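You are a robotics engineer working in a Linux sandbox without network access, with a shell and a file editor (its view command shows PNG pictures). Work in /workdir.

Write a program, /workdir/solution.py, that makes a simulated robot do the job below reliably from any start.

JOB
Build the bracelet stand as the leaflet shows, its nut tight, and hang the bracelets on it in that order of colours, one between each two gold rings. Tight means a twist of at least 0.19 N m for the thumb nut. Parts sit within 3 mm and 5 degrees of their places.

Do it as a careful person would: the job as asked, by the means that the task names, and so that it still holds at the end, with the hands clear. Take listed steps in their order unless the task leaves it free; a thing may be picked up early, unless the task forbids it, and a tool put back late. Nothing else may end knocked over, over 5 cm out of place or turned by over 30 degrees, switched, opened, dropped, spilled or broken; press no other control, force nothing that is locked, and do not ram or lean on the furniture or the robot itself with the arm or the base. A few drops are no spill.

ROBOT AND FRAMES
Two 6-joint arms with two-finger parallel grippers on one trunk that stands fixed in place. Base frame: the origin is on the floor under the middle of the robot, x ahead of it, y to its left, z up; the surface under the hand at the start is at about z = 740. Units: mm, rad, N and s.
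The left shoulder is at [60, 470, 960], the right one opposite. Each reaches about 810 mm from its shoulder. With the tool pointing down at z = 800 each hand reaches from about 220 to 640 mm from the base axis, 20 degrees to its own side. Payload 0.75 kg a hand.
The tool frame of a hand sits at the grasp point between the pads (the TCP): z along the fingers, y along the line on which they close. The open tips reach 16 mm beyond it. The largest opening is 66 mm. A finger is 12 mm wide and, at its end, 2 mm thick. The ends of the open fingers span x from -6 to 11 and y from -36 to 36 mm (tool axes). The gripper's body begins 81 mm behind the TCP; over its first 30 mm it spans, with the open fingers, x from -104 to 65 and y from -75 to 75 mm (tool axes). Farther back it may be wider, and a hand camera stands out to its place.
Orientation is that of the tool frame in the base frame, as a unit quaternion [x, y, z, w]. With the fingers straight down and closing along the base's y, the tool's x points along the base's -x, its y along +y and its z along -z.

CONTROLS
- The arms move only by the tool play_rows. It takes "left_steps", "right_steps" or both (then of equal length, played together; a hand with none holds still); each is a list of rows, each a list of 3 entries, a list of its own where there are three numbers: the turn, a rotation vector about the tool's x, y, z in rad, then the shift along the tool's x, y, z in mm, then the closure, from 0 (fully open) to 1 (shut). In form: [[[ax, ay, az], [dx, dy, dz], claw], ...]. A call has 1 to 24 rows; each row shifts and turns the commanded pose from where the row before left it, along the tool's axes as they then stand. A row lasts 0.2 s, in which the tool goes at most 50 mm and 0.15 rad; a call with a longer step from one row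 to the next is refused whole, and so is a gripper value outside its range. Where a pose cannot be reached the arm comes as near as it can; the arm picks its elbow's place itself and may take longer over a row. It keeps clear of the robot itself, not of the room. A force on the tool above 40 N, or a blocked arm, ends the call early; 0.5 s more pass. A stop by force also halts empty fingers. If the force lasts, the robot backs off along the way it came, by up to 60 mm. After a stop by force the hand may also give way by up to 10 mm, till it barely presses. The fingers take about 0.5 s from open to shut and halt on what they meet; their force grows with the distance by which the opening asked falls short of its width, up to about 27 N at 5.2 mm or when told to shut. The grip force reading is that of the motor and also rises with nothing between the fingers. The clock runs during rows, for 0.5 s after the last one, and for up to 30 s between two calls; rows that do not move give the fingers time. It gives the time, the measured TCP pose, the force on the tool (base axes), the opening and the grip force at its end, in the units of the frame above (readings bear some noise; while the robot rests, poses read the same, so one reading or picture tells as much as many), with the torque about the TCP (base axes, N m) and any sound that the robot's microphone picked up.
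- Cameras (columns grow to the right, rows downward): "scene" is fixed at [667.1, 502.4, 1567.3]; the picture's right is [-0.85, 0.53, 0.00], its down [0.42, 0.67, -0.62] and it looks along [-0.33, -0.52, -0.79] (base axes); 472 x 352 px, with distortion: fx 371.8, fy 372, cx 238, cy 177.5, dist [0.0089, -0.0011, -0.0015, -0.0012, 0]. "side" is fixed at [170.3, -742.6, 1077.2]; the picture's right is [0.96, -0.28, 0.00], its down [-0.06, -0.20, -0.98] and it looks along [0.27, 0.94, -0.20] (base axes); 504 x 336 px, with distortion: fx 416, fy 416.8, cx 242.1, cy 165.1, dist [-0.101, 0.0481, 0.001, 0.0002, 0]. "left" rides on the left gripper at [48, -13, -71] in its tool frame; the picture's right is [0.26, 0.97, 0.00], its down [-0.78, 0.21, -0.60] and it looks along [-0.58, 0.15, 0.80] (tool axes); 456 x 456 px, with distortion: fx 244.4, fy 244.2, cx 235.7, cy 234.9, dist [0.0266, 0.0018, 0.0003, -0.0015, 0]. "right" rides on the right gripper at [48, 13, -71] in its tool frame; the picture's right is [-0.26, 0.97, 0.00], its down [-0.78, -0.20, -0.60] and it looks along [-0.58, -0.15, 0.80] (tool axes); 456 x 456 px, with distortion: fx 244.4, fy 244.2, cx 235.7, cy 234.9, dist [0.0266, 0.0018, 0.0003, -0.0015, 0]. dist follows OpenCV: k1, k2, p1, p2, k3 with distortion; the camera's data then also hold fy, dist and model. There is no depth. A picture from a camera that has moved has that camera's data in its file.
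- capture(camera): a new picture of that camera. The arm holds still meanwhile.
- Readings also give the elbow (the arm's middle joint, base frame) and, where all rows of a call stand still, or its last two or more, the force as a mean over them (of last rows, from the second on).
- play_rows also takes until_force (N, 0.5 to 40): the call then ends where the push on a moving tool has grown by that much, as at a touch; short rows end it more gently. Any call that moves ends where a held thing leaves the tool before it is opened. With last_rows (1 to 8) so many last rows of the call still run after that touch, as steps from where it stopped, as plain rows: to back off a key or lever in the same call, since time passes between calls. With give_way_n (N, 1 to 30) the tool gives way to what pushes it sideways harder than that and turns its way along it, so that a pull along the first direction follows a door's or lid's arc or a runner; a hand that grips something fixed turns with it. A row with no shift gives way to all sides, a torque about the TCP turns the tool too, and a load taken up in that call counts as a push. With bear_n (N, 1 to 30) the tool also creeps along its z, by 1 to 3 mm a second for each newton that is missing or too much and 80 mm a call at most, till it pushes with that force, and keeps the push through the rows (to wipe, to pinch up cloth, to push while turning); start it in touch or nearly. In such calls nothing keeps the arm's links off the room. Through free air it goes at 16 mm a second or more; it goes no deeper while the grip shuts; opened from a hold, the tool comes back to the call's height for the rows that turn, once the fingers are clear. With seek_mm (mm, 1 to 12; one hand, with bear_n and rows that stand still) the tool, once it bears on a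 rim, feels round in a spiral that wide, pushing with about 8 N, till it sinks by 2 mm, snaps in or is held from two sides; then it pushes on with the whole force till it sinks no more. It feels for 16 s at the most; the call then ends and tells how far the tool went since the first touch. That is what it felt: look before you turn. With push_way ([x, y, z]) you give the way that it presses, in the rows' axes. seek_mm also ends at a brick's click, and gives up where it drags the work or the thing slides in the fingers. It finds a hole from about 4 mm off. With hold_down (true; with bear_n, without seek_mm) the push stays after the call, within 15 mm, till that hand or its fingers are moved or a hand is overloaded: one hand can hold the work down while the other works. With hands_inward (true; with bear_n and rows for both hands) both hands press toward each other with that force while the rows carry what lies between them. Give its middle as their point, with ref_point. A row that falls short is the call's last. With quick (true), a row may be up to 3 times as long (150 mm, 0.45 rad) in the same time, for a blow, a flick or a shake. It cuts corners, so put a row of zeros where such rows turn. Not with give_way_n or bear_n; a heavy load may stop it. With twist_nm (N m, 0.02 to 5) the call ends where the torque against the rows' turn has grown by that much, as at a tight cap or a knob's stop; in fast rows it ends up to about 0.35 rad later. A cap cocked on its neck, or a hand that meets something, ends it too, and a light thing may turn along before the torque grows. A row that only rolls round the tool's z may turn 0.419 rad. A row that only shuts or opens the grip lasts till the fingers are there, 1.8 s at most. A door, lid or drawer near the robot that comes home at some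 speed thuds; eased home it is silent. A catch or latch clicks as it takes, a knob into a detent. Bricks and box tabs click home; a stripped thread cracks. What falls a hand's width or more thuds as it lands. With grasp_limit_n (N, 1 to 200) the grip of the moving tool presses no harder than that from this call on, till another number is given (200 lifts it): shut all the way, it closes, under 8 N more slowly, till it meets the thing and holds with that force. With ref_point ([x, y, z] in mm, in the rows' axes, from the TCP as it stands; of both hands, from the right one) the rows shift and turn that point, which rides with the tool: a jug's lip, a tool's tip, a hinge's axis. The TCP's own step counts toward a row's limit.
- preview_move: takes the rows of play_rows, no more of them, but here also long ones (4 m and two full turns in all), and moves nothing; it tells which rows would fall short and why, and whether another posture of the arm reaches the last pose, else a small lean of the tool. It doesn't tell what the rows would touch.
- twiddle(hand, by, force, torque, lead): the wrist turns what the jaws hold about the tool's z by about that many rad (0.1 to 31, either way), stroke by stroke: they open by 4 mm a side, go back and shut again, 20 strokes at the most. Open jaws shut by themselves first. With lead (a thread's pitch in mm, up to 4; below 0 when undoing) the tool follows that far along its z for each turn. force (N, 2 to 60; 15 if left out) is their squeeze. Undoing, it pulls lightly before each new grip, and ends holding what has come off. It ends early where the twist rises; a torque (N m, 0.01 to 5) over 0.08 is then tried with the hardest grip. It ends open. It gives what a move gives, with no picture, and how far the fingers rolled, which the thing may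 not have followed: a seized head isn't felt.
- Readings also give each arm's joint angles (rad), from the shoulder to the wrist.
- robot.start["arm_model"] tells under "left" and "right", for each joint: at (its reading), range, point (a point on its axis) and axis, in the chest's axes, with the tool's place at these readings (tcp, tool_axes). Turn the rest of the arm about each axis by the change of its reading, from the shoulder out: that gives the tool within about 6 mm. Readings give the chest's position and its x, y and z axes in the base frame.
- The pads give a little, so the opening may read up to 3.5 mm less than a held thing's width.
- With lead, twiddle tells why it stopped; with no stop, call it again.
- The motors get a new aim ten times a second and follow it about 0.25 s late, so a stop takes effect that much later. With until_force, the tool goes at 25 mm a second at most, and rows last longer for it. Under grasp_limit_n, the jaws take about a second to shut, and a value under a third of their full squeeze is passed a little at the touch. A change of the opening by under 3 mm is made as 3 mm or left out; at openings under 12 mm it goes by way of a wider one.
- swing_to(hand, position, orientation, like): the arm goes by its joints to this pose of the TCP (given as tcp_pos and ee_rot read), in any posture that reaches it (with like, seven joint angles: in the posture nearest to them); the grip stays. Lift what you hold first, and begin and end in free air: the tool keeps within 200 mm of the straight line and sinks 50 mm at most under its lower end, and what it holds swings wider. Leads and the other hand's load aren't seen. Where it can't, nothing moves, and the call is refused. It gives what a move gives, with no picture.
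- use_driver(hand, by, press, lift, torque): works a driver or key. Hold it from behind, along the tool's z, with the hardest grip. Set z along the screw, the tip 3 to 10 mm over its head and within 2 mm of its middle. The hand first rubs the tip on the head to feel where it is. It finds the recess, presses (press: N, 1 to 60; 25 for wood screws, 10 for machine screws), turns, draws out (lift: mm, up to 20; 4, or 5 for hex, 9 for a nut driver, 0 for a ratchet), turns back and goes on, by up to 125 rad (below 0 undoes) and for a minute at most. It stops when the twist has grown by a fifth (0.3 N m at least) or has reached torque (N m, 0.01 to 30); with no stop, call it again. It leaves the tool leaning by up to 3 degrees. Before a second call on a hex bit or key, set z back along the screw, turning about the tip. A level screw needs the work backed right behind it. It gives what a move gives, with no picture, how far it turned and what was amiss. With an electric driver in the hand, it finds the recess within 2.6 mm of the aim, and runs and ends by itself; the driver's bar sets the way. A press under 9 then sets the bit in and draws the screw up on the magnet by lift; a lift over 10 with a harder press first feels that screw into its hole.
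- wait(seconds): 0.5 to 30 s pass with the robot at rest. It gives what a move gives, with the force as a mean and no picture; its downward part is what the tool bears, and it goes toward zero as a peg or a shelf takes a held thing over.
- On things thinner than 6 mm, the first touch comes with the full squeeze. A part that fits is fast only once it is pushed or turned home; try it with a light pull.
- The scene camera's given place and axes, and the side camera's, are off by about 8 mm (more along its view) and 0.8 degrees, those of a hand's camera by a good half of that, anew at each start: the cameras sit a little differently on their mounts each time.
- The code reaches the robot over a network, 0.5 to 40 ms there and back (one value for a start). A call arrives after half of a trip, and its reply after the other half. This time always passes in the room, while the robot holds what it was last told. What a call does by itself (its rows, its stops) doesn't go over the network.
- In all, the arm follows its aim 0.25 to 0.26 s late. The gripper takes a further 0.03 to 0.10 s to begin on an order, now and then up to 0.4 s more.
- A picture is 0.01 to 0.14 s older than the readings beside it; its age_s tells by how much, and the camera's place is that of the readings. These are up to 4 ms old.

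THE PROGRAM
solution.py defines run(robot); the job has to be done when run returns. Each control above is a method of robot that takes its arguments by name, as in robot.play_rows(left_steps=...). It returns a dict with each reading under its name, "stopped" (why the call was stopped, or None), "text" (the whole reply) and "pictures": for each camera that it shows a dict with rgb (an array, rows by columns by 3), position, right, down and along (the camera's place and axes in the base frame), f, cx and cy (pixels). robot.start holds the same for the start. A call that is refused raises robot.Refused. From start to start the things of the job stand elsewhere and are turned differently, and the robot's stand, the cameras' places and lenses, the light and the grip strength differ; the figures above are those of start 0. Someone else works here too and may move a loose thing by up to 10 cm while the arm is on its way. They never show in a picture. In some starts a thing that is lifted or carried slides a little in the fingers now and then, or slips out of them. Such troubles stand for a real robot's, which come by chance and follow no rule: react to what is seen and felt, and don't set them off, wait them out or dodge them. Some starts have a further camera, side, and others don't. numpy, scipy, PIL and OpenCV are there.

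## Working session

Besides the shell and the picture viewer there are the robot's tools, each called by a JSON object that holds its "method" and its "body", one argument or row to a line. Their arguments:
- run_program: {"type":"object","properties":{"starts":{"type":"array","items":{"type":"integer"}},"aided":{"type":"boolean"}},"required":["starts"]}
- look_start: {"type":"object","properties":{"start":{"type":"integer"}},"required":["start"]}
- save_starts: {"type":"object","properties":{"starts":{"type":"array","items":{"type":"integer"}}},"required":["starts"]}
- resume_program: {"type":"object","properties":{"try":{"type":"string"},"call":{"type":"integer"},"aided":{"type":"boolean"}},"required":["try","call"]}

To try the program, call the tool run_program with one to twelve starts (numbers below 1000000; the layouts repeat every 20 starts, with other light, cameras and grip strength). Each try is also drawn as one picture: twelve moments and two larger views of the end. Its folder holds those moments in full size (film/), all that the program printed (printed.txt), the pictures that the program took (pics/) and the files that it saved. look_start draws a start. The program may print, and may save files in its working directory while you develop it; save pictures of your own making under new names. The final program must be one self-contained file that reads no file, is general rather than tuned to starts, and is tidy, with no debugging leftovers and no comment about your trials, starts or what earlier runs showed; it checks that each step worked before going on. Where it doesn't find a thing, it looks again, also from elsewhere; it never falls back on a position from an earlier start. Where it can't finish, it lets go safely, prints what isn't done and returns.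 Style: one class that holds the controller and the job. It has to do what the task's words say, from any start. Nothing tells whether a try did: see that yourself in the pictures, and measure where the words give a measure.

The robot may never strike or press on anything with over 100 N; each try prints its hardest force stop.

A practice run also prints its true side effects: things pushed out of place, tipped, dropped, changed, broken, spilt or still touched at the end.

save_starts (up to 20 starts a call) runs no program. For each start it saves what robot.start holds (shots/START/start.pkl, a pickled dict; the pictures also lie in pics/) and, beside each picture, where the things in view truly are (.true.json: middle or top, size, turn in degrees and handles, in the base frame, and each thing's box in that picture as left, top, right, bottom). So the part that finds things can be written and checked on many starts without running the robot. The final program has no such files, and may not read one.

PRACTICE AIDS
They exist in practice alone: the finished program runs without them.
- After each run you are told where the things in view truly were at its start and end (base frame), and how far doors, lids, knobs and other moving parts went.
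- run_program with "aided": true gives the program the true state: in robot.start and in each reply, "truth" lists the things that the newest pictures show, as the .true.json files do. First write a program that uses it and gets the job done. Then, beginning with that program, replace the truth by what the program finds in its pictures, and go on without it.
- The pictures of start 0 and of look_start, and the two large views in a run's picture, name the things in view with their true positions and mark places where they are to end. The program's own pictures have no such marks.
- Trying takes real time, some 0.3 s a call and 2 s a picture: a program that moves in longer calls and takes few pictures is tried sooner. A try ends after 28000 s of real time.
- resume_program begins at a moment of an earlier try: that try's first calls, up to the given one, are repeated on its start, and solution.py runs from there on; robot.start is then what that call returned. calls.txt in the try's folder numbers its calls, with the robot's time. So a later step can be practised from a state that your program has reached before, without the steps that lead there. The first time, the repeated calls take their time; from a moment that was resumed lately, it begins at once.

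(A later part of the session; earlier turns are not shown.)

```bash
cd /workdir; cat src/c_core.py
```

```text
# ---------------------------------------------------------------- the job

# How far each joint rests from its aim (mrad): a steady part and its growth with the weight's
# torque, then the play that friction leaves to either side, and its growth.
JOINT_LAG = np.array([(0, 0, 2.2, 0), (-9, 2.2, 2.9, 1.4), (-1, 0, 3, 1.0),
                      (0, 0, 2.2, 0), (1, 0, 2.7, 0), (0, 0, 2, 0)]) / 1000
JOINT_LEVERS = np.array([600, 600, 450, 100, 200, 80])
NEUTRAL = np.array([0, 0, 0, 0, 0.6, 0])
SWAY = np.diag([1.2e-3, 1.2e-3, 1.5e-3, 2.5e-3, 2.5e-3, 2.5e-3]) ** 2
STRAIN = np.diag([2e-3, 2e-3, 3e-3, 8e-3, 8e-3, 6e-3]) ** 2



# Places on the board to look at: first those that cover it, then others in between.
SURVEYS = (((-10, 200), (-10, -200), (120, 200), (120, -200), (-140, 190), (-140, -190), (130, 0), (-100, -1)),
           ((60, 300), (60, -300), (-80, 310), (-80, -310), (60, 90), (60, -90), (170, 110), (170, -110),
            (170, 300), (170, -300), (-170, 60)))
FOOT_PLAY = spread((1.5, 1.5, 0.01), (0.01, 0.01, 1))
RACKED = spread((1.5, 1, 1), (3, 8, 2))
FLAT = np.diag([1, 1, 0.01, 0.01, 0.01, 1])
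IN_FINGERS = spread((1, 0.2, 1), (0.5, 1.5, 0.5))
DETOUR = 20
POST_PLAY = spread((0.4, 0.4, 0.3), (1, 1, 2))


class Mishap(Exception):
    """Something did not go as planned."""


class Lost(Mishap):
    """A thing is no longer where it was thought to be."""

    def __init__(self, name):
        super().__init__(f'the {name} is not where it was')
        self.name = name


class StandBuilder:
    """Holds the controller and the job."""

    def __init__(self, robot):
        self.robot, self.reading = robot, robot.start
        self.random = np.random.default_rng(1)
        self.value, self.parent, self.slot, self.shapes = {}, {}, {}, {}
        self.covariance = np.zeros((0, 0))
        self.aim, self.opening, self.lag, self.lag_doubt = {}, {}, {}, {}
        self.touching = dict.fromkeys(HANDS, False)
        self.seats, self.lying, self.done = {}, set(), []
        for hand in HANDS:
            self.aim[hand], self.opening[hand] = self.read_pose(hand), WIDEST
            self.lag[hand] = JOINT_LAG.copy()
            self.lag_doubt[hand] = np.tile(np.diag([3e-3, 5e-4, 1e-3, 3e-4]) ** 2, (6, 1, 1))
            self.add(hand + ' zero', np.zeros(6), np.diag(np.array([1.5, 1.5, 1.5, 3, 2.5, 2.5]) * DEG) ** 2)
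            self.add(hand + ' sag', np.zeros(6), np.diag(np.array([.01, .2, .3, 1, 1, 1]) * DEG) ** 2)
            self.add(hand + ' sway', np.zeros(6), SWAY)
            mount = inverse(self.read_pose(hand)) @ camera_pose(robot.start['pictures'][hand])
            self.add(hand + ' camera', mount, spread(4.5, 0.35), hand)
        self.add('scene camera', camera_pose(robot.start['pictures']['scene']), spread((8, 8, 14), 0.8))

    # ------------------------------------------------------------ where things are
    # One Kalman filter holds the errors of both arms' joints, the cameras' mounts and the pose of
    # every part, each in the axes of what carries it.

    def add(self, name, value, covariance, parent=None, thing=None):
        if name not in self.slot:
            self.slot[name] = slice(len(self.covariance), len(self.covariance) + 6)
            self.covariance = np.pad(self.covariance, (0, 6))
        slot = self.slot[name]
        self.covariance[slot], self.covariance[:, slot] = 0, 0
        self.covariance[slot, slot] = covariance
        self.value[name], self.parent[name] = value, parent
        if thing:
            self.shapes[name] = thing

    def memory(self):
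        return [part.copy() for part in (self.value, self.parent, self.slot, self.shapes, self.covariance)]

    def recall(self, memory):
        self.value, self.parent, self.slot, self.shapes, self.covariance = (part.copy() for part in memory)

    def read_pose(self, hand):
        return pose(self.reading[hand + '_tcp_pos'],
                    Rotation.from_quat(self.reading[hand + '_ee_rot']).as_matrix())

    def read_joints(self, hand):
        return np.delete(self.reading[hand + '_joint angles'], 2) * JOINT_SIGNS[hand]

    def width(self, hand):
        return self.reading[hand + '_gripper_width']

    def joint_error(self, hand, q):
        return (self.value[hand + ' zero'] + self.value[hand + ' sway']
                + self.value[hand + ' sag'] * weight_torques(hand, q))

    def joints(self, hand):
        """The true joint angles, as far as they are known."""
        q = self.read_joints(hand)
        return q + self.joint_error(hand, q)

    def where(self, name):
        """The pose of a hand, a camera or a part in the base frame."""
        if name is None:
            return np.eye(4)
        if name in HANDS:
            return chain(name, self.joints(name))[0]
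        return self.where(self.parent[name]) @ self.value[name]

    def sensitivity(self, name):
        """How the state moves a thing, as twists in the base frame."""
        if name in self.parent:
            twists = self.sensitivity(self.parent[name])
            twists[:, self.slot[name]] += adjoint(self.where(name))
            return twists
        twists = np.zeros((6, len(self.covariance)))
        if name in HANDS:
            q = self.joints(name)
            _, axes, points = chain(name, q)
            screws = np.c_[np.cross(points, axes), axes].T
            twists[:, self.slot[name + ' zero']] = twists[:, self.slot[name + ' sway']] = screws
            twists[:, self.slot[name + ' sag']] = screws * weight_torques(name, q)
        return twists

    def relative(self, name, base):
        """The pose of a thing in the axes of base, and how the state moves it in its own axes."""
        at = self.where(name)
        return (inverse(self.where(base)) @ at,
                adjoint(inverse(at)) @ (self.sensitivity(name) - self.sensitivity(base)))

    def doubt(self, name, base):
        rows = self.relative(name, base)[1]
        return rows @ self.covariance @ rows.T

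    def attach(self, name, parent):
        """From now on the thing moves with the parent."""
        step = np.eye(len(self.covariance))
        self.value[name], step[self.slot[name]] = self.relative(name, parent)
        self.covariance, self.parent[name] = step @ self.covariance @ step.T, parent
        self.lying.discard(name)

    def loosen(self, name, covariance):
        self.covariance[self.slot[name], self.slot[name]] += covariance

    def fade(self, name, kept, rest, play):
        """Lets a thing stray round its rest, within its play."""
        slot, value = self.slot[name], self.value[name]
        self.value[name] = value * kept if rest is None else rest @ motion(between(rest, value) * kept)
        self.covariance[slot] *= kept
        self.covariance[:, slot] *= kept
        self.loosen(name, play * (1 - kept ** 2))

    def update(self, rows, information, gradient):
        shared = self.covariance @ rows.T
        gain = shared @ np.linalg.inv(np.eye(6) + information @ rows @ shared)
        self.covariance -= gain @ information @ shared.T
        self.covariance = (self.covariance + self.covariance.T) / 2
        change = gain @ gradient
        for name, slot in self.slot.items():
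            value = self.value[name]
            self.value[name] = value + change[slot] if value.ndim == 1 else value @ motion(change[slot])

    def held(self, hand):
        return [name for name in self.shapes if self.parent[name] == hand]

    def arm(self, hand, q=None, opening=None):
        """The shapes of an arm with their poses: two fingers, the palm, the forearm."""
        tool, axes, points = chain(hand, self.joints(hand) if q is None else q)
        half = (self.width(hand) if opening is None else opening) / 2
        forearm = pose(points[2], np.c_[np.cross(axes[2], axes[3]), axes[2], axes[3]])
        return [(FINGERS[sign], tool @ pose((0, sign * half, 0))) for sign in (1, -1)] + [
            (PALMS[hand], tool), (LINK, forearm)]

    # ------------------------------------------------------------ seeing

    def screen(self, name, camera, margin=0.3):
        """The solids that may hide a thing from a camera, grown a little where they are others."""
        placed = [(thing, self.where(other), -0.35 if other == name else margin)
                  for other, thing in self.shapes.items()]
        for hand in HANDS:
            own = hand == self.parent[camera]
            placed += [(thing, at, 0.7 if own else 2.) for thing, at in self.arm(hand)[:2 if own else 4]]
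        return gather(placed)

    def visible_contour(self, picture, name, at, solids):
        """The contour points of a thing that the picture shows, if its pose in the camera is at."""
        eye = self.where(picture['camera'])[:3, 3]
        own = self.where(picture['camera']) @ at
        for spacing in (5, 2.5):
            points, tangents, line = contour(picture, self.shapes[name], inverse(at)[:3, 3], spacing)
            keep = np.flatnonzero(in_view(picture, apply(at, points)))
            keep = keep[~hidden(eye, apply(own, points[keep]), solids)]
            if len(keep) > 50:
                break
        return points[keep], tangents[keep], line[keep]

    def fit(self, picture, name, slack, searches=1):
        """Fits a thing to a picture, allowing for it to have moved by the slack."""
        camera, own = picture['camera'], self.value[name]
        prior, rows = self.relative(name, camera)
        points, tangents, line = self.visible_contour(picture, name, prior, self.screen(name, camera))
        if len(points) < 15:
            return None
        covariance = rows @ self.covariance @ rows.T + slack + spread(0.5, 0.1)
        fits = [fine_fit(picture, prior, prior, covariance, points, tangents, line)]
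        for search in range(searches):
            if search and fits[0].share > 0.55:
                break
            some = self.random.permutation(len(points))[:250]
            start = rough_fits(picture, prior, covariance, points[some], tangents[some], self.random)
            self.value[name] = own @ inverse(prior) @ start
            seen = self.visible_contour(picture, name, start, self.screen(name, camera))
            self.value[name] = own
            if len(seen[0]) >= 15:
                fits.append(fine_fit(picture, start, prior, covariance, *seen))
        most = max(fit.points for fit in fits)
        return max(fits, key=lambda fit: (fit.count - 0.3 * fit.points) / most - 0.012 * fit.strain)

    def track(self, picture, name, slack=0, least=0.42):
        """Corrects the estimate by what a picture shows of a thing. Tells whether it is there,
        or None where the picture shows too little."""
        fit = self.fit(picture, name, slack, searches=3)
        self.note_fit(picture, name, fit)
        if fit and fit.share > least:
            self.take_in(picture, name, fit, slack)
            return True
        return False if fit and fit.points * (0.52 - fit.share) > 10 else None

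    def take_in(self, picture, name, fit, slack=0):
        """Updates the estimate by a fit. If the fit surprises, the thing has moved by its slack.
        If that does not explain it either, it counts for less."""
        rows = self.relative(name, picture['camera'])[1]
        covariance = rows @ self.covariance @ rows.T
        noise = np.linalg.inv(fit.information + np.linalg.inv(spread(100, 100)))
        error, noise = noise @ fit.gradient, noise + fit.lasting

        def misfit(doubt):
            return error @ np.linalg.solve(doubt, error)

        def surprise(doubt):
            return misfit(doubt) + np.linalg.slogdet(doubt)[1]

        fit.surprise = misfit(noise + covariance)
        if surprise(noise + covariance) - surprise(noise + covariance + slack) > 12:
            self.loosen(name, slack)
            covariance = covariance + slack
        fit.surprise2 = misfit(noise + covariance)
        while misfit(noise + covariance) > 20:
            noise = noise * 2
        information = np.linalg.inv(noise)
        self.update(rows, information, information @ error)

    def note_fit(self, picture, name, fit):
        pass

    def find_fingers(self, picture):
        """Tells from the fingers' edges how the camera sits on its hand."""
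        hand = self.parent[picture['camera']]
        prior, rows = self.relative(hand, picture['camera'])
        covariance = rows @ self.covariance @ rows.T
        thing = SimpleNamespace(rods=[], beads=[], edges=np.concatenate(
            [FINGERS[sign].edges + (0, sign * self.width(hand) / 2, 0) for sign in (1, -1)]))
        points, tangents, line = contour(picture, thing, inverse(prior)[:3, 3], 6)
        keep = in_view(picture, apply(prior, points), 20)
        points, tangents, line = points[keep], tangents[keep], line[keep]
        fits = [fine_fit(picture, rough_fits(picture, prior, covariance, points, tangents, self.random),
                         prior, covariance, points, tangents, line) for _ in range(3)]
        fit = max(fits, key=lambda fit: fit.share)
        self.note_fit(picture, 'fingers', fit)
        if fit.share > 0.6:
            self.update(rows, fit.information / 2, fit.gradient / 2)
        return fit.share > 0.6

    def capture(self, camera):
        return dict(self.robot.capture(camera=camera)['pictures'][camera], camera=camera + ' camera')

    def leeway(self, name, shift):
        """The covariance of a part's having moved by about shift, in the ways that are open to it."""
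        if self.parent[name] in HANDS:
            lever = adjoint(inverse(self.value[name]) @ pose(PINCH))
            return lever @ IN_FINGERS @ lever.T * shift ** 2
        return spread(shift, shift * 80 / SHAPES[name].size) * (FLAT if name in self.lying else 1)

    def look(self, hand, *names, slack=1.):
        """Takes a picture and tracks the board, what stands of the stand, and the parts named, which
        may have moved by about slack (mm). Tells for each whether it was found.

        If one is missing, it tries again in another order, and allows for more."""
        self.picture, before, tries = self.capture(hand), self.memory(), []
        for order, more in ((1, 0), (-1, 1), (1, 2), (-1, 6)):
            self.recall(before)
            for arm in HANDS:
                self.loosen(arm + ' sway', STRAIN * more)
            slacks = {'board': 0, 'foot': FOOT_PLAY, **dict.fromkeys(self.seats, 0),
                      **{name: self.leeway(name, slack + more) for name in names}}
            found = {name: self.track(self.picture, name, slacks[name], 0.42 + more / 60)
                     for name in list(slacks)[::order]}
            tries.append((sum(map(bool, found.values())), found, self.memory()))
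            if False not in found.values():
                break
        _, found, best = max(tries, key=itemgetter(0))
        self.recall(best)
        for name in ('board', 'foot'):
            if found[name] is False:
                raise Lost(name)
        return found

    # ------------------------------------------------------------ moving

    def play(self, hand, rows, **options):
        before = self.read_joints(hand)
        self.reading = self.robot.play_rows(**{hand + '_steps': rows}, **options)
        kept = 0.95 * np.exp(-norm(self.read_joints(hand) - before) / 0.5)
        self.fade(hand + ' sway', kept, None, SWAY)
        self.loosen(hand + ' zero', SWAY * (1 - kept ** 2) * 0.02)
        for name, seat in self.seats.items():
            self.fade(name, 0.8, *seat)
        if self.reading['stopped']:
            self.aim[hand] = self.read_pose(hand)
            raise Mishap(self.reading['stopped'])
        if 'out of reach' in self.reading['text']:
            q = self.read_joints(hand)
            self.aim[hand] = chain(hand, q - (self.lag_terms(hand, q, np.zeros(6)) * self.lag[hand]).sum(1))[0]
            raise Mishap('the arm fell short')

    def shake_up(self, hand):
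        """Allows for the joints' giving way under a push."""
        self.loosen(hand + ' sway', STRAIN)

    def lag_terms(self, hand, q, way):
        torque = weight_torques(hand, q)
        return np.c_[np.ones(6), torque, -way, -way * abs(torque)]

    def follow(self, hand, path, free=True, **options):
        """Leads an arm along a path of true joint angles, aiming past the joints' sag and play.

        After a move in free air, it learns from where the arm came to rest."""
        q = start = self.read_joints(hand)
        aimed = joint_angles(hand, self.aim[hand])
        steady, back = ((self.lag_terms(hand, q, np.full(6, way)) * self.lag[hand]).sum(1) for way in (0, -1))
        way = np.zeros(6) if aimed is None else np.clip((steady + aimed - q) / (back - steady), -1, 1)
        rows, closure, aim = [], 1 - self.opening[hand] / WIDEST, self.aim[hand]
        for true in path:
            last, q = q, true - self.joint_error(hand, true)
            way = np.clip(way + (q - last) / 0.0015, -1, 1)
            terms = self.lag_terms(hand, q, way)
            aimed = q - (terms * self.lag[hand]).sum(1)
            goal = chain(hand, aimed)[0]
            step = between(aim, goal)
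            for left in range(int(max(norm(step[:3]) / 48, norm(step[3:]) / 0.145)) + 1, 0, -1):
                step = between(aim, goal) / left
                rows.append([step[3:].round(4).tolist(), step[:3].round(1).tolist(), closure])
                aim = aim @ motion(rows[-1][1] + rows[-1][0])
        rows += [[[0, 0, 0], [0, 0, 0], closure]] * 2
        for first in range(0, len(rows), 24):
            self.play(hand, rows[first:first + 24], **options)
        self.aim[hand] = aim
        error = self.read_joints(hand) - q
        if free and abs(error).max() < 0.06:
            self.learn_lag(hand, terms, error, abs(way) == 1, norm(q - start))
        if self.touching[hand] or not free:
            self.shake_up(hand)
        self.touching[hand] = not free
        return error

    def learn_lag(self, hand, terms, error, slid, distance):
        doubt = self.lag_doubt[hand]
        doubt[:, 0, 0] += 0.003 ** 2 * min(distance, 1) + 0.0004 ** 2
        shared = np.einsum('jab,jb->ja', doubt, terms)
        gain = shared * (slid / ((shared * terms).sum(1) + 0.0022 ** 2))[:, None]
        self.lag[hand] += gain * error[:, None]
        doubt -= gain[:, :, None] * shared[:, None, :]

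    @staticmethod
    def eased(steps):
        """Shares of a way that start and end gently, none more than 1 / steps from the last."""
        count = int(np.ceil(steps * 1.3)) + 1
        speed = np.minimum(np.sin(np.pi * (np.arange(count) + 0.5) / count), 0.6)
        return np.cumsum(speed) / speed.sum()

    def trace(self, hand, tools, **options):
        """Moves the tool through poses that lie close together, one to a row."""
        path = [self.joints(hand)]
        for start, goal in zip([self.where(hand)] + tools, tools):
            parts = int(abs(reaching(hand, goal) - path[-1]).max() / 0.3) + 1
            path += [reaching(hand, start @ motion(between(start, goal) * (k + 1) / parts)) for k in range(parts)]
        if abs(np.diff(path, axis=0)).max() > 1:
            raise Mishap('a joint is at its limit')
        return self.follow(hand, path[1:], **options)

    def move(self, hand, *goals, step=10., **options):
        """Moves the tool on straight lines through poses."""
        tools = []
        for start, goal in zip((self.where(hand),) + goals, goals):
            way = between(start, goal)
            tools += [start @ motion(way * share)
                      for share in self.eased(max(norm(way[:3]), 250 * norm(way[3:])) / step)]
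        return self.trace(hand, tools, **options)

    def set_opening(self, hand, opening, **options):
        self.opening[hand] = opening
        self.play(hand, [[[0, 0, 0], [0, 0, 0], 1 - opening / WIDEST]] * 3, **options)

    def obstacles(self, hand, but=(), postures=(None,)):
        """The solids that an arm and its load have to keep clear of, with the other arm as it
        stands or in the given postures."""
        other = OTHER[hand]
        placed = [(thing, self.where(name), 0) for name, thing in self.shapes.items()
                  if self.parent[name] not in HANDS and name not in but]
        for q in postures:
            parts = self.arm(other, q)
            placed += [(thing, at, 3) for thing, at in parts]
            placed += [(self.shapes[name], parts[2][1] @ self.value[name], 0)
                       for name in self.held(other) if name not in but]
        return gather(placed + [(SURROUNDINGS, self.site, 0), (TRUNK, np.eye(4), 0)])

    def gaps(self, hand, q, solids, opening=None):
        """How far each finger, the palm and the forearm keep from the solids, at the joint angles q."""
        return np.array([gap(apply(at, thing.points), solids) for thing, at in self.arm(hand, q, opening)])

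    def room(self, hand, q, solids):
        """How far an arm at the joint angles q, with its load, keeps from the solids."""
        loads = [gap(apply(chain(hand, q)[0] @ self.value[name], self.shapes[name].points), solids)
                 for name in self.held(hand)]
        return min(loads + list(self.gaps(hand, q, solids)))

    def route(self, hand, nodes, solids, margin):
        """The shortest free way in joint space from the first posture to the second, by way of others."""
        rooms = [self.room(hand, q, solids) for q in nodes[:2]]
        lengths = norm((np.array(nodes)[:, None] - nodes) * JOINT_LEVERS, axis=2)
        costs, checked = lengths + 60, set()

        def clear(a, b):
            for share in self.random.permutation(np.linspace(0, 1, int(lengths[a, b] / 18) + 2)):
                ends = [rooms[k] - 2 + 0.1 * lengths[a, b] * far
                        for k, far in ((a, share), (b, 1 - share)) if k < 2]
                if self.room(hand, nodes[a] + share * (nodes[b] - nodes[a]), solids) < min([margin] + ends):
                    return False
            return True

        while True:
            previous = dijkstra(costs, indices=1, return_predecessors=True)[1]
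            if previous[0] < 0:
                return None
            legs = [(0, previous[0])]
            while legs[-1][1] != 1:
                legs.append((legs[-1][1], previous[legs[-1][1]]))
            blocked = next((leg for leg in legs if leg not in checked and not clear(*leg)), None)
            if blocked is None:
                return [nodes[a] + share * (nodes[b] - nodes[a]) for a, b in legs
                        for share in self.eased(lengths[a, b] / 38)]
            checked.update(legs[:legs.index(blocked)])
            costs[blocked] = costs[blocked[::-1]] = np.inf

    def travel(self, hand, goal):
        """Takes the tool to a pose through free air, round what is in the way."""
        solids, ends = self.obstacles(hand), (self.where(hand), goal)
        nodes = [self.joints(hand), reaching(hand, goal)]
        stops = [raised(end @ pose((0, 0, -back)), up) for end in ends
                 for back, up in ((50, 0), (0, 50), (70, 70), (160, 40), (60, 160), (160, 160))]
        stops += [pose((x, y * SIDE[hand], z), tool_axes(-20 * SIDE[hand], 35)) for x, y, z in
                  ((330, 330, 1080), (350, 160, 1090), (480, 280, 1080), (300, 200, 950))]
        for margin in (16, 14, 10, 6):
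            postures = (joint_angles(hand, stop) for stop in stops)
            nodes += [q for q in postures if q is not None and self.room(hand, q, solids) > margin]
            path = self.route(hand, nodes, solids, margin)
            if path:
                return self.follow(hand, path)
            stops = [end @ motion(self.random.normal(size=6) * (size, size, size, .2, .2, .2))
                     for end in ends for size in np.linspace(20, 120, 20)]
        raise Mishap('there is no free way')

    def park(self, hand):
        rest = pose((300, 340 * SIDE[hand], 1060), tool_axes(-20 * SIDE[hand], 25))
        if norm(between(self.where(hand), rest)) > 20:
            self.travel(hand, rest)

    def viewpoint(self, hand, target, heading, dip, distance, but=(), others=()):
        """A free tool pose from which the hand's camera sees the target points, if there is one.

        The line of sight should run toward heading and down by dip, in degrees. The other hand may
        go on to the poses others, of which the first is the one to be watched."""
        other, mount = OTHER[hand], self.value[hand + ' camera']
        postures = [joint_angles(other, tool) for tool in others] + [self.joints(other)]
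        solids = self.obstacles(hand, postures=postures)
        screen = [(thing, self.where(name), -1.) for name, thing in self.shapes.items() if name not in but]
        screen += [(thing, at, 0) for thing, at in self.arm(other, postures[0])[2:]]
        picture, centre = self.robot.start['pictures'][hand], np.mean(target, axis=0)
        options = product((0, -12, 12, -25, 25, -45, 45), (0, 10, -10, 22), (1, 1.2, 1.45, 1.8),
                          (8, 16, 24, 46, 58), (0, -20, 20))
        for dh, dd, far, off, sideways in sorted(options, key=lambda o: (
                abs(o[0]) + abs(o[1]) + 50 * o[2] + abs(o[4]) / 2 + abs(o[3] - 16) / 8)):
            sight = tool_axes(heading + dh, 90 - dip - dd)
            axes = sight @ turn(-sideways * DEG, 0, 0) @ turn(0, off * DEG, 0)
            eye = centre - sight[:, 2] * distance * far
            tool = pose(eye - axes @ mount[:3, 3], axes)
            q = joint_angles(hand, tool)
            if q is None or q[4] < 0.25 or spare_angle(q) < 0.04 or stretch(hand, tool) > 596 \
                    or not in_view(picture, apply(inverse(tool @ mount), target), 15).all():
                continue
            fingers = [(thing, at, 4) for thing, at in self.arm(hand, q)[:2]]
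            if not hidden(eye, target, gather(screen + fingers)).any() and self.room(hand, q, solids) > 18:
                return tool
        return None

    def view(self, hand, *sight, **options):
        """Takes a hand to a viewpoint. Tells whether there is one."""
        if not self.held(hand) and self.opening[hand] < WIDEST:
            self.set_opening(hand, WIDEST)
        tool = self.viewpoint(hand, *sight, **options)
        if tool is not None:
            self.travel(hand, tool)
        return tool is not None
```

```bash
cd /workdir; cat src/d_find.py src/e_hands.py
```

```text
    # ------------------------------------------------------------ finding

    def discover(self, picture, name, parent, guesses, least):
        """Tries a thing at each guess, a pose with its covariance, and keeps the best fit, if its
        share is above least. If there is none, nothing changes."""
        before, fits = self.memory(), []
        for guess in guesses:
            self.add(name, *guess, parent, SHAPES[name])
            fits.append((guess, self.fit(picture, name, 0)))
        self.recall(before)
        self.dbg = sorted([(round(float(f.share * f.count ** 0.3),2),round(float(f.share),2),round(f.count),g[0][:3,3].round().tolist()) for g,f in fits if f])[::-1]
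        fits = [(guess, fit) for guess, fit in fits if fit and fit.share > least and fit.count > 16]
        if fits:
            (guess, doubt), fit = max(fits, key=lambda pair: pair[1].share * pair[1].count ** 0.3)
            self.add(name, guess, 4 * doubt, parent, SHAPES[name])
            self.take_in(picture, name, fit)
            self.track(picture, name)
            self.say('FOUND', name, self.P(name, parent), self.dbg[:2])
        return bool(fits)

    def find_base(self, name, near):
        """Looks for the board or the foot near a pose, with the scene camera."""
        doubt = spread((35, 35, 1), (0.05, 0.05, 3)) if name == 'board' else spread((20, 20, 0.2), (0.1, 0.1, 10))
        steps = range(-100, 101, 50 if name == 'board' else 33)
        for yaws in ((0,), (-10, 10), (-30, 30), (-20, 20, -55, 55)):
            guesses = [(near @ pose((x, y, 0)) @ spun(yaw), doubt) for x, y, yaw in product(steps, steps, yaws)]
            if self.discover(self.capture('scene'), name, self.parent.get(name), guesses, 0.55):
                return
            for hand in HANDS:
                if 'board' in self.shapes and not any(map(self.progress, self.held(hand))):
                    self.park(hand)
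        raise Mishap(f'the {name} is nowhere to be seen')

    def gold_spots(self, picture, name):
        """The places on and round the board where a picture shows gold that is nothing known."""
        x, y = np.mgrid[-200:220:3., -420:420:3.]
        camera = self.where(picture['camera'])
        places = apply(self.where('board'), np.stack([x, y, np.interp(board_edge(x, y), (0, 25), (13, 1))], -1))
        seen = apply(inverse(camera), places)
        gold = pick(goldness(picture).astype(np.float32), project(picture, seen)) * in_view(picture, seen)
        some = gold > 0.1
        solids = self.screen(name, picture['camera'], margin=3)
        gold[some] *= ~hidden(camera[:3, 3], places[some], solids)
        gold[abs(board_edge(x, y)) < 7] *= 0.5
        gold = cv2.GaussianBlur(gold, (0, 0), 3.5)
        peaks = np.argwhere((gold == cv2.dilate(gold, np.ones((9, 9)))) & (gold > 0.12))
        return [(x[i, j], y[i, j]) for i, j in sorted(peaks, key=lambda ij: -gold[tuple(ij)])[:4]]

    def spot(self, picture, name):
        """Looks for the sleeve or the nut in a picture."""
        self.shapes.pop(name, None)
        half, yaws = (16, range(0, 90, 18)) if name == 'sleeve' else (11, [0])
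        guesses = [guess for x, y in self.gold_spots(picture, name) for guess in resting_poses(x, y, half, yaws)]
        found = self.discover(picture, name, 'board', guesses, 0.45)
        self.lying.discard(name)
        if found and self.value[name][2, 2] > np.cos(2 * DEG):
            self.lying.add(name)
        return found

    def scan(self, x, y):
        """Looks down on a place on the board with the nearer hand. Tells whether that can be done."""
        hand = 'left' if y >= 0 else 'right'
        target = apply(self.where('board'), corners(around(x, 55), around(y, 90), (30, 30))[::2])
        if abs(y) < 120:
            self.park(OTHER[hand])
        if not self.view(hand, target, -15 * SIDE[hand], 70, 260, but=self.shapes):
            return False
        self.look(hand)
        return True

    def search(self, name):
        """Looks for a loose part, first round its last place, then all over the board."""
        self.shapes.pop(name, None)
        last = self.relative(name, 'board')[0][:2, 3] if name in self.value else np.zeros(2)
        for places in ([last], *SURVEYS):
            for place in sorted(places, key=lambda xy: norm(xy - last)):
                if self.scan(*place) and self.spot(self.picture, name):
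                    return
        raise Mishap(f'the {name} is nowhere to be seen')

    def inspect(self, name):
        """Takes a closer look at how a small part lies."""
        place = self.where(name)[:3, 3]
        hand = 'left' if self.value[name][1, 3] > -40 else 'right'
        self.park(OTHER[hand])
        if self.view(hand, place + corners(14, 14, (8, 8)), -30 * SIDE[hand], 55, 150, but=(name,)):
            self.look(hand)
            if not self.spot(self.picture, name):
                self.search(name)

    def slot_colour(self, y):
        """The colour of the bracelet in a slot, as the latest picture shows it, or None."""
        camera = self.where(self.picture['camera'])
        ring = circle(RING_RADIUS, 1, 0, 60)
        beads = apply(self.where('board'), ring[ring[:, 2] > 5] + (RACK_X, y, RING_HEIGHT))
        seen = apply(inverse(camera), beads)
        clear = in_view(self.picture, seen) & ~hidden(camera[:3, 3], beads, self.screen(None, self.picture['camera']))
        if clear.sum() < 12:
            return None
        return np.median(pick(self.picture['rgb'], project(self.picture, seen[None, clear]))[0], axis=0)

    def survey(self):
        """Finds the board and everything on it, and gets to know the arms on the way."""
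        for hand in HANDS:
            self.find_fingers(dict(self.robot.start['pictures'][hand], camera=hand + ' camera'))
        self.find_base('board', pose((490, 40, 740 - TABLE)))
        self.site = self.where('board')
        for name, place in ON_BOARD.items():
            self.add(name, pose(place), spread((1, 1, 0.2), (0.3, 0.3, 1)), 'board', SHAPES[name])
        for name, y in zip(BAYS, SLOTS):
            self.add(name, pose((RACK_X, y, RING_HEIGHT)), RACKED, 'board', SHAPES[name])
        for hand in HANDS:
            self.park(hand)
            self.look(hand)
        for name in BAYS:
            self.shapes.pop(name)
        colours = {y: [] for y in SLOTS}
        for count, place in enumerate(SURVEYS[0] + SURVEYS[1]):
            missing = [name for name in ('sleeve', 'nut') if name not in self.shapes]
            if count >= 4 and not missing and all(colours.values()):
                break
            if self.scan(*place):
                for name in missing:
                    self.spot(self.picture, name)
                for y, seen in colours.items():
                    seen += [colour for colour in [self.slot_colour(y)] if colour is not None]
        self.site = self.where('board')
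        if not all(colours.values()):
            raise Mishap('the bracelets cannot all be seen')
        hues = np.array([hue(np.median(colours[y], axis=0)) for y in SLOTS])
        self.say('HUES', hues.round())
        misfit = abs((hues[:, None] - list(HUES.values()) + 180) % 360 - 180)
        for y, index in zip(SLOTS, linear_sum_assignment(misfit ** 2)[1]):
            name = list(HUES)[index]
            self.add(name, pose((RACK_X, y, RING_HEIGHT)), RACKED, 'board', SHAPES[name])

    # ------------------------------------------------------------ choosing how to hold

    def merit(self, hand, tools, opening, solids):
        """Rates tool poses by the room and the reach that they leave. Below 5 it gets tight."""
        postures = [joint_angles(hand, tool) for tool in tools]
        if any(q is None for q in postures) or abs(np.diff(postures, axis=0)).max(initial=0) > 3:
            return -np.inf
        worst = 16.
        for tool, q in zip(tools, postures):
            worst = min(worst, 606 - stretch(hand, tool),
                        2 + 80 * spare_angle(q),
                        *self.gaps(hand, q, solids, opening) * (2.2, 2.2, 1, 1))
            if worst < -2:
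                return -np.inf
        slant = np.arccos(-tools[0][2, 2]) / DEG
        return worst + 2 * min(worst - 5, 0) - abs(slant - 55) / 15 - abs(postures[0] - NEUTRAL)[3:].sum() / 3

    def best_turn(self, hand, name, tool, width):
        """How a part held with the tool so is best turned on its course: the merit and the turn."""
        base, solids = self.where(ONTO[name]), self.obstacles(hand, but=(name,), postures=())
        turns = [(0, symmetry) for symmetry in SYMMETRIES[name]]
        if name in BAYS:
            turns += [(abs(yaw), spun(yaw) @ symmetry) for yaw in (-6 * SIDE[hand], -12 * SIDE[hand])
                      for symmetry in SYMMETRIES[name]]

        def rate(turned):
            tools = [base @ at @ turned @ tool for at in COURSES[name]]
            return self.merit(hand, tools + [tools[-1] @ pose((0, 0, -45))], width + 10, solids)

        return max(((rate(turned) - cost, turned) for cost, turned in turns), key=itemgetter(0))

    def best_taking(self, name, at, prospects, lift=45):
        """The best way to take a part that is at a pose: its merit, the hand and the hold.

        The prospects give each hand's and hold's merit for what comes after."""
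        best = (-np.inf, None, None)
        for hand, after in prospects.items():
            solids = self.obstacles(hand, but=(name,), postures=() if lift else (None,))
            for (way, prospect), symmetry in product(zip(HOLDS[name], after), SYMMETRIES[name]):
                tool = at @ symmetry @ way.tool
                if max(prospect, 16 - DETOUR) - way.cost > best[0]:
                    merit = self.merit(hand, [tool, tool @ pose((0, 0, -26)), tool @ pose((0, 0, -55)),
                                              raised(tool, lift)], way.opening, solids)
                    merit = max(min(merit, prospect) + merit / 10, merit - DETOUR) - way.cost
                    if merit > best[0]:
                        best = merit, hand, SimpleNamespace(**{**vars(way), 'tool': symmetry @ way.tool})
        return best

    def prospects(self, name, hands=HANDS):
        return {hand: [self.best_turn(hand, name, way.tool, way.width)[0] for way in HOLDS[name]] for hand in hands}

    # ------------------------------------------------------------ taking and placing

    def tool_for(self, name, at):
        """The tool pose that brings a held part to a pose."""
        return at @ inverse(self.value[name])

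    def offset(self, name, at):
        """How far a part's origin is from that of a pose on its course."""
        return self.relative(name, ONTO[name])[0][:3, 3] - at[:3, 3]

    def progress(self, name):
        """The number of the next pose on a part's course, once it is on its mate. Before that, 0."""
        course = COURSES[name]
        mouth = MOUTHS[name][0] if name in MOUTHS else 2
        along = unit(course[1][:3, 3] - course[0][:3, 3])
        beyond = self.offset(name, course[mouth])
        if beyond @ along < 2 or norm(np.cross(beyond, along)) > (12 if name in BAYS else 4):
            return 0
        return min(sum(self.offset(name, at) @ along > 0 for at in course), len(course) - 2 if name in BAYS else len(course) - 1)

    def watch(self, name, slack=0.5, hands=HANDS):
        """Looks at a part with each hand. If they can see its place, it has to be there."""
        seen = [self.look(hand, name, slack=slack)[name] for hand in hands]
        if False in seen and True not in seen:
            raise Lost(name)

    def close_in(self, hand, name, goal):
        """Corrects by sight till the tool is at the pose that the function goal gives."""
        for _ in range(3):
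            self.look(hand, name)
            if norm(between(self.where(hand), goal())[:3]) < 1.5:
                return
            self.move(hand, goal(), step=3)

    def take(self, hand, name, way):
        """Brings the fingers round a part, shuts them and checks that they hold it."""
        def ready(distance=0):
            return self.where(name) @ way.tool @ pose((0, 0, -distance))

        self.set_opening(hand, way.opening)
        self.travel(hand, ready(55))
        for distance in (26, 0):
            self.watch(name, 3 if distance else 1, [hand])
            if self.merit(hand, [ready(), ready(26)], way.opening, self.obstacles(hand, but=(name,))) < -25:
                raise Mishap(f'there is no room to take the {name}')
            self.move(hand, ready(distance + 24), ready(distance), step=8 if distance else 5)
        self.close_in(hand, name, ready)
        self.set_opening(hand, 0)
        if not way.width - 5 < self.width(hand) < way.width + 2:
            raise Mishap(f'the fingers missed the {name}')
        self.shake_up(hand)
        self.touching[hand] = True
        self.attach(name, hand)
        self.loosen(name, spread(1, 160 / SHAPES[name].size))
        self.look(hand, name)

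    def release(self, hand, name, onto):
        self.attach(name, onto)
        self.set_opening(hand, min(self.width(hand) + 20, WIDEST))
        self.shake_up(hand)
        self.loosen(name, spread(1, 120 / SHAPES[name].size))

    def withdraw(self, hand):
        """Draws a hand back along its fingers, as far as the joints allow."""
        goals = [self.where(hand) @ pose((0, 0, -distance)) for distance in (45, 35, 25, 15)]
        self.move(hand, next((goal for goal in goals if joint_angles(hand, goal) is not None), goals[-1]), step=8)

    def pick_up(self, name):
        lift = 0.1 if self.progress(name) else 45
        if name in ('sleeve', 'nut') and self.parent[name] == 'board':
            self.inspect(name)
        merit, hand, way = self.best_taking(name, self.where(name), self.prospects(name), lift)
        if hand is None:
            raise Mishap(f'the {name} lies where no hand can take it')
        self.say('PICK', name, hand, round(merit, 1), (self.where(name) @ way.tool)[:3, 2] * 10, self.P(name, 'board'))
        self.park(OTHER[hand])
        self.take(hand, name, way)
        self.move(hand, raised(self.where(hand), lift), step=5)
        self.look(hand, name, slack=3)

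    def hand_over(self, name):
        giver = self.parent[name]
        taker = OTHER[giver]
        self.travel(giver, pose((370, 45 * SIDE[giver], 1040), tool_axes(-90 * SIDE[giver], 65)))
        self.look(giver, name, slack=3)
        merit, _, way = self.best_taking(name, self.where(name), self.prospects(name, [taker]), lift=0)
        if way is None:
            raise Mishap(f'the {name} cannot be handed over')
        self.say('OVER', name, round(merit, 1), (self.where(name) @ way.tool)[:3, 2] * 10)
        self.take(taker, name, way)
        self.set_opening(giver, way.opening)
        self.withdraw(giver)
        self.park(giver)
        self.look(taker, name, slack=3)

    def put_down(self, name):
        """Lays a part where it can be taken again in a way that suits its course."""
        hand, prospects, board = self.parent[name], self.prospects(name), self.where('board')
        solids, options = self.obstacles(hand, but=(name,), postures=()), []
        places = [pose((x, y, 8)) for x, y in product(range(-120, 121, 15), range(-270, 271, 15))
                  if gap(apply(board, circle(25, 2, 16, 8) + (x, y, 0)), solids) > 10]
        for index in self.random.permutation(len(places) * 12):
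            at = board @ places[index // 12] @ spun(30 * index)
            tool = self.tool_for(name, at)
            if self.merit(hand, [tool, raised(tool, 30), tool @ pose((0, 0, -45))], self.width(hand) + 20, solids) > 2:
                options.append((self.best_taking(name, at, prospects)[0], inverse(board) @ at))
                if options[-1][0] > 7 - len(options) / 8:
                    break
        best = max(options, key=itemgetter(0), default=(0, None))
        if best[1] is None:
            raise Mishap(f'there is no place to lay the {name}')
        self.say('PUT', name, best[0], best[1][:3, 3])
        self.travel(hand, self.tool_for(name, board @ raised(best[1], 30)))
        for height in (8, 0):
            self.look(hand, name)
            self.move(hand, self.tool_for(name, self.where('board') @ raised(best[1], height)), step=4, free=height > 0)
        self.release(hand, name, 'board')
        self.withdraw(hand)
        self.look(hand, name, slack=3)

    def fetch(self, name):
        """Gets a part into a hand that can bring it to its place.

        Gives that hand, and a function that tells the tool's pose for a pose on the part's course."""
        for least in (0, -4, -8, -8):
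            if self.parent[name] not in HANDS:
                self.pick_up(name)
            hand = self.parent[name]
            if self.progress(name):
                now = self.relative(name, ONTO[name])[0]
                merit, turned = 1, min(SYMMETRIES[name], key=lambda spin: norm(between(spin, now)[3:]))
            else:
                merit, turned = self.best_turn(hand, name, inverse(self.value[name]), self.width(hand))
            self.say('TURN', name, hand, round(merit, 1), 'width', self.width(hand))
            if merit > least:
                return hand, lambda at: self.tool_for(name, self.where(ONTO[name]) @ at @ turned)
            if name in BAYS:
                self.hand_over(name)
            else:
                self.put_down(name)
        raise Mishap(f'no hand can bring the {name} to its place')
```

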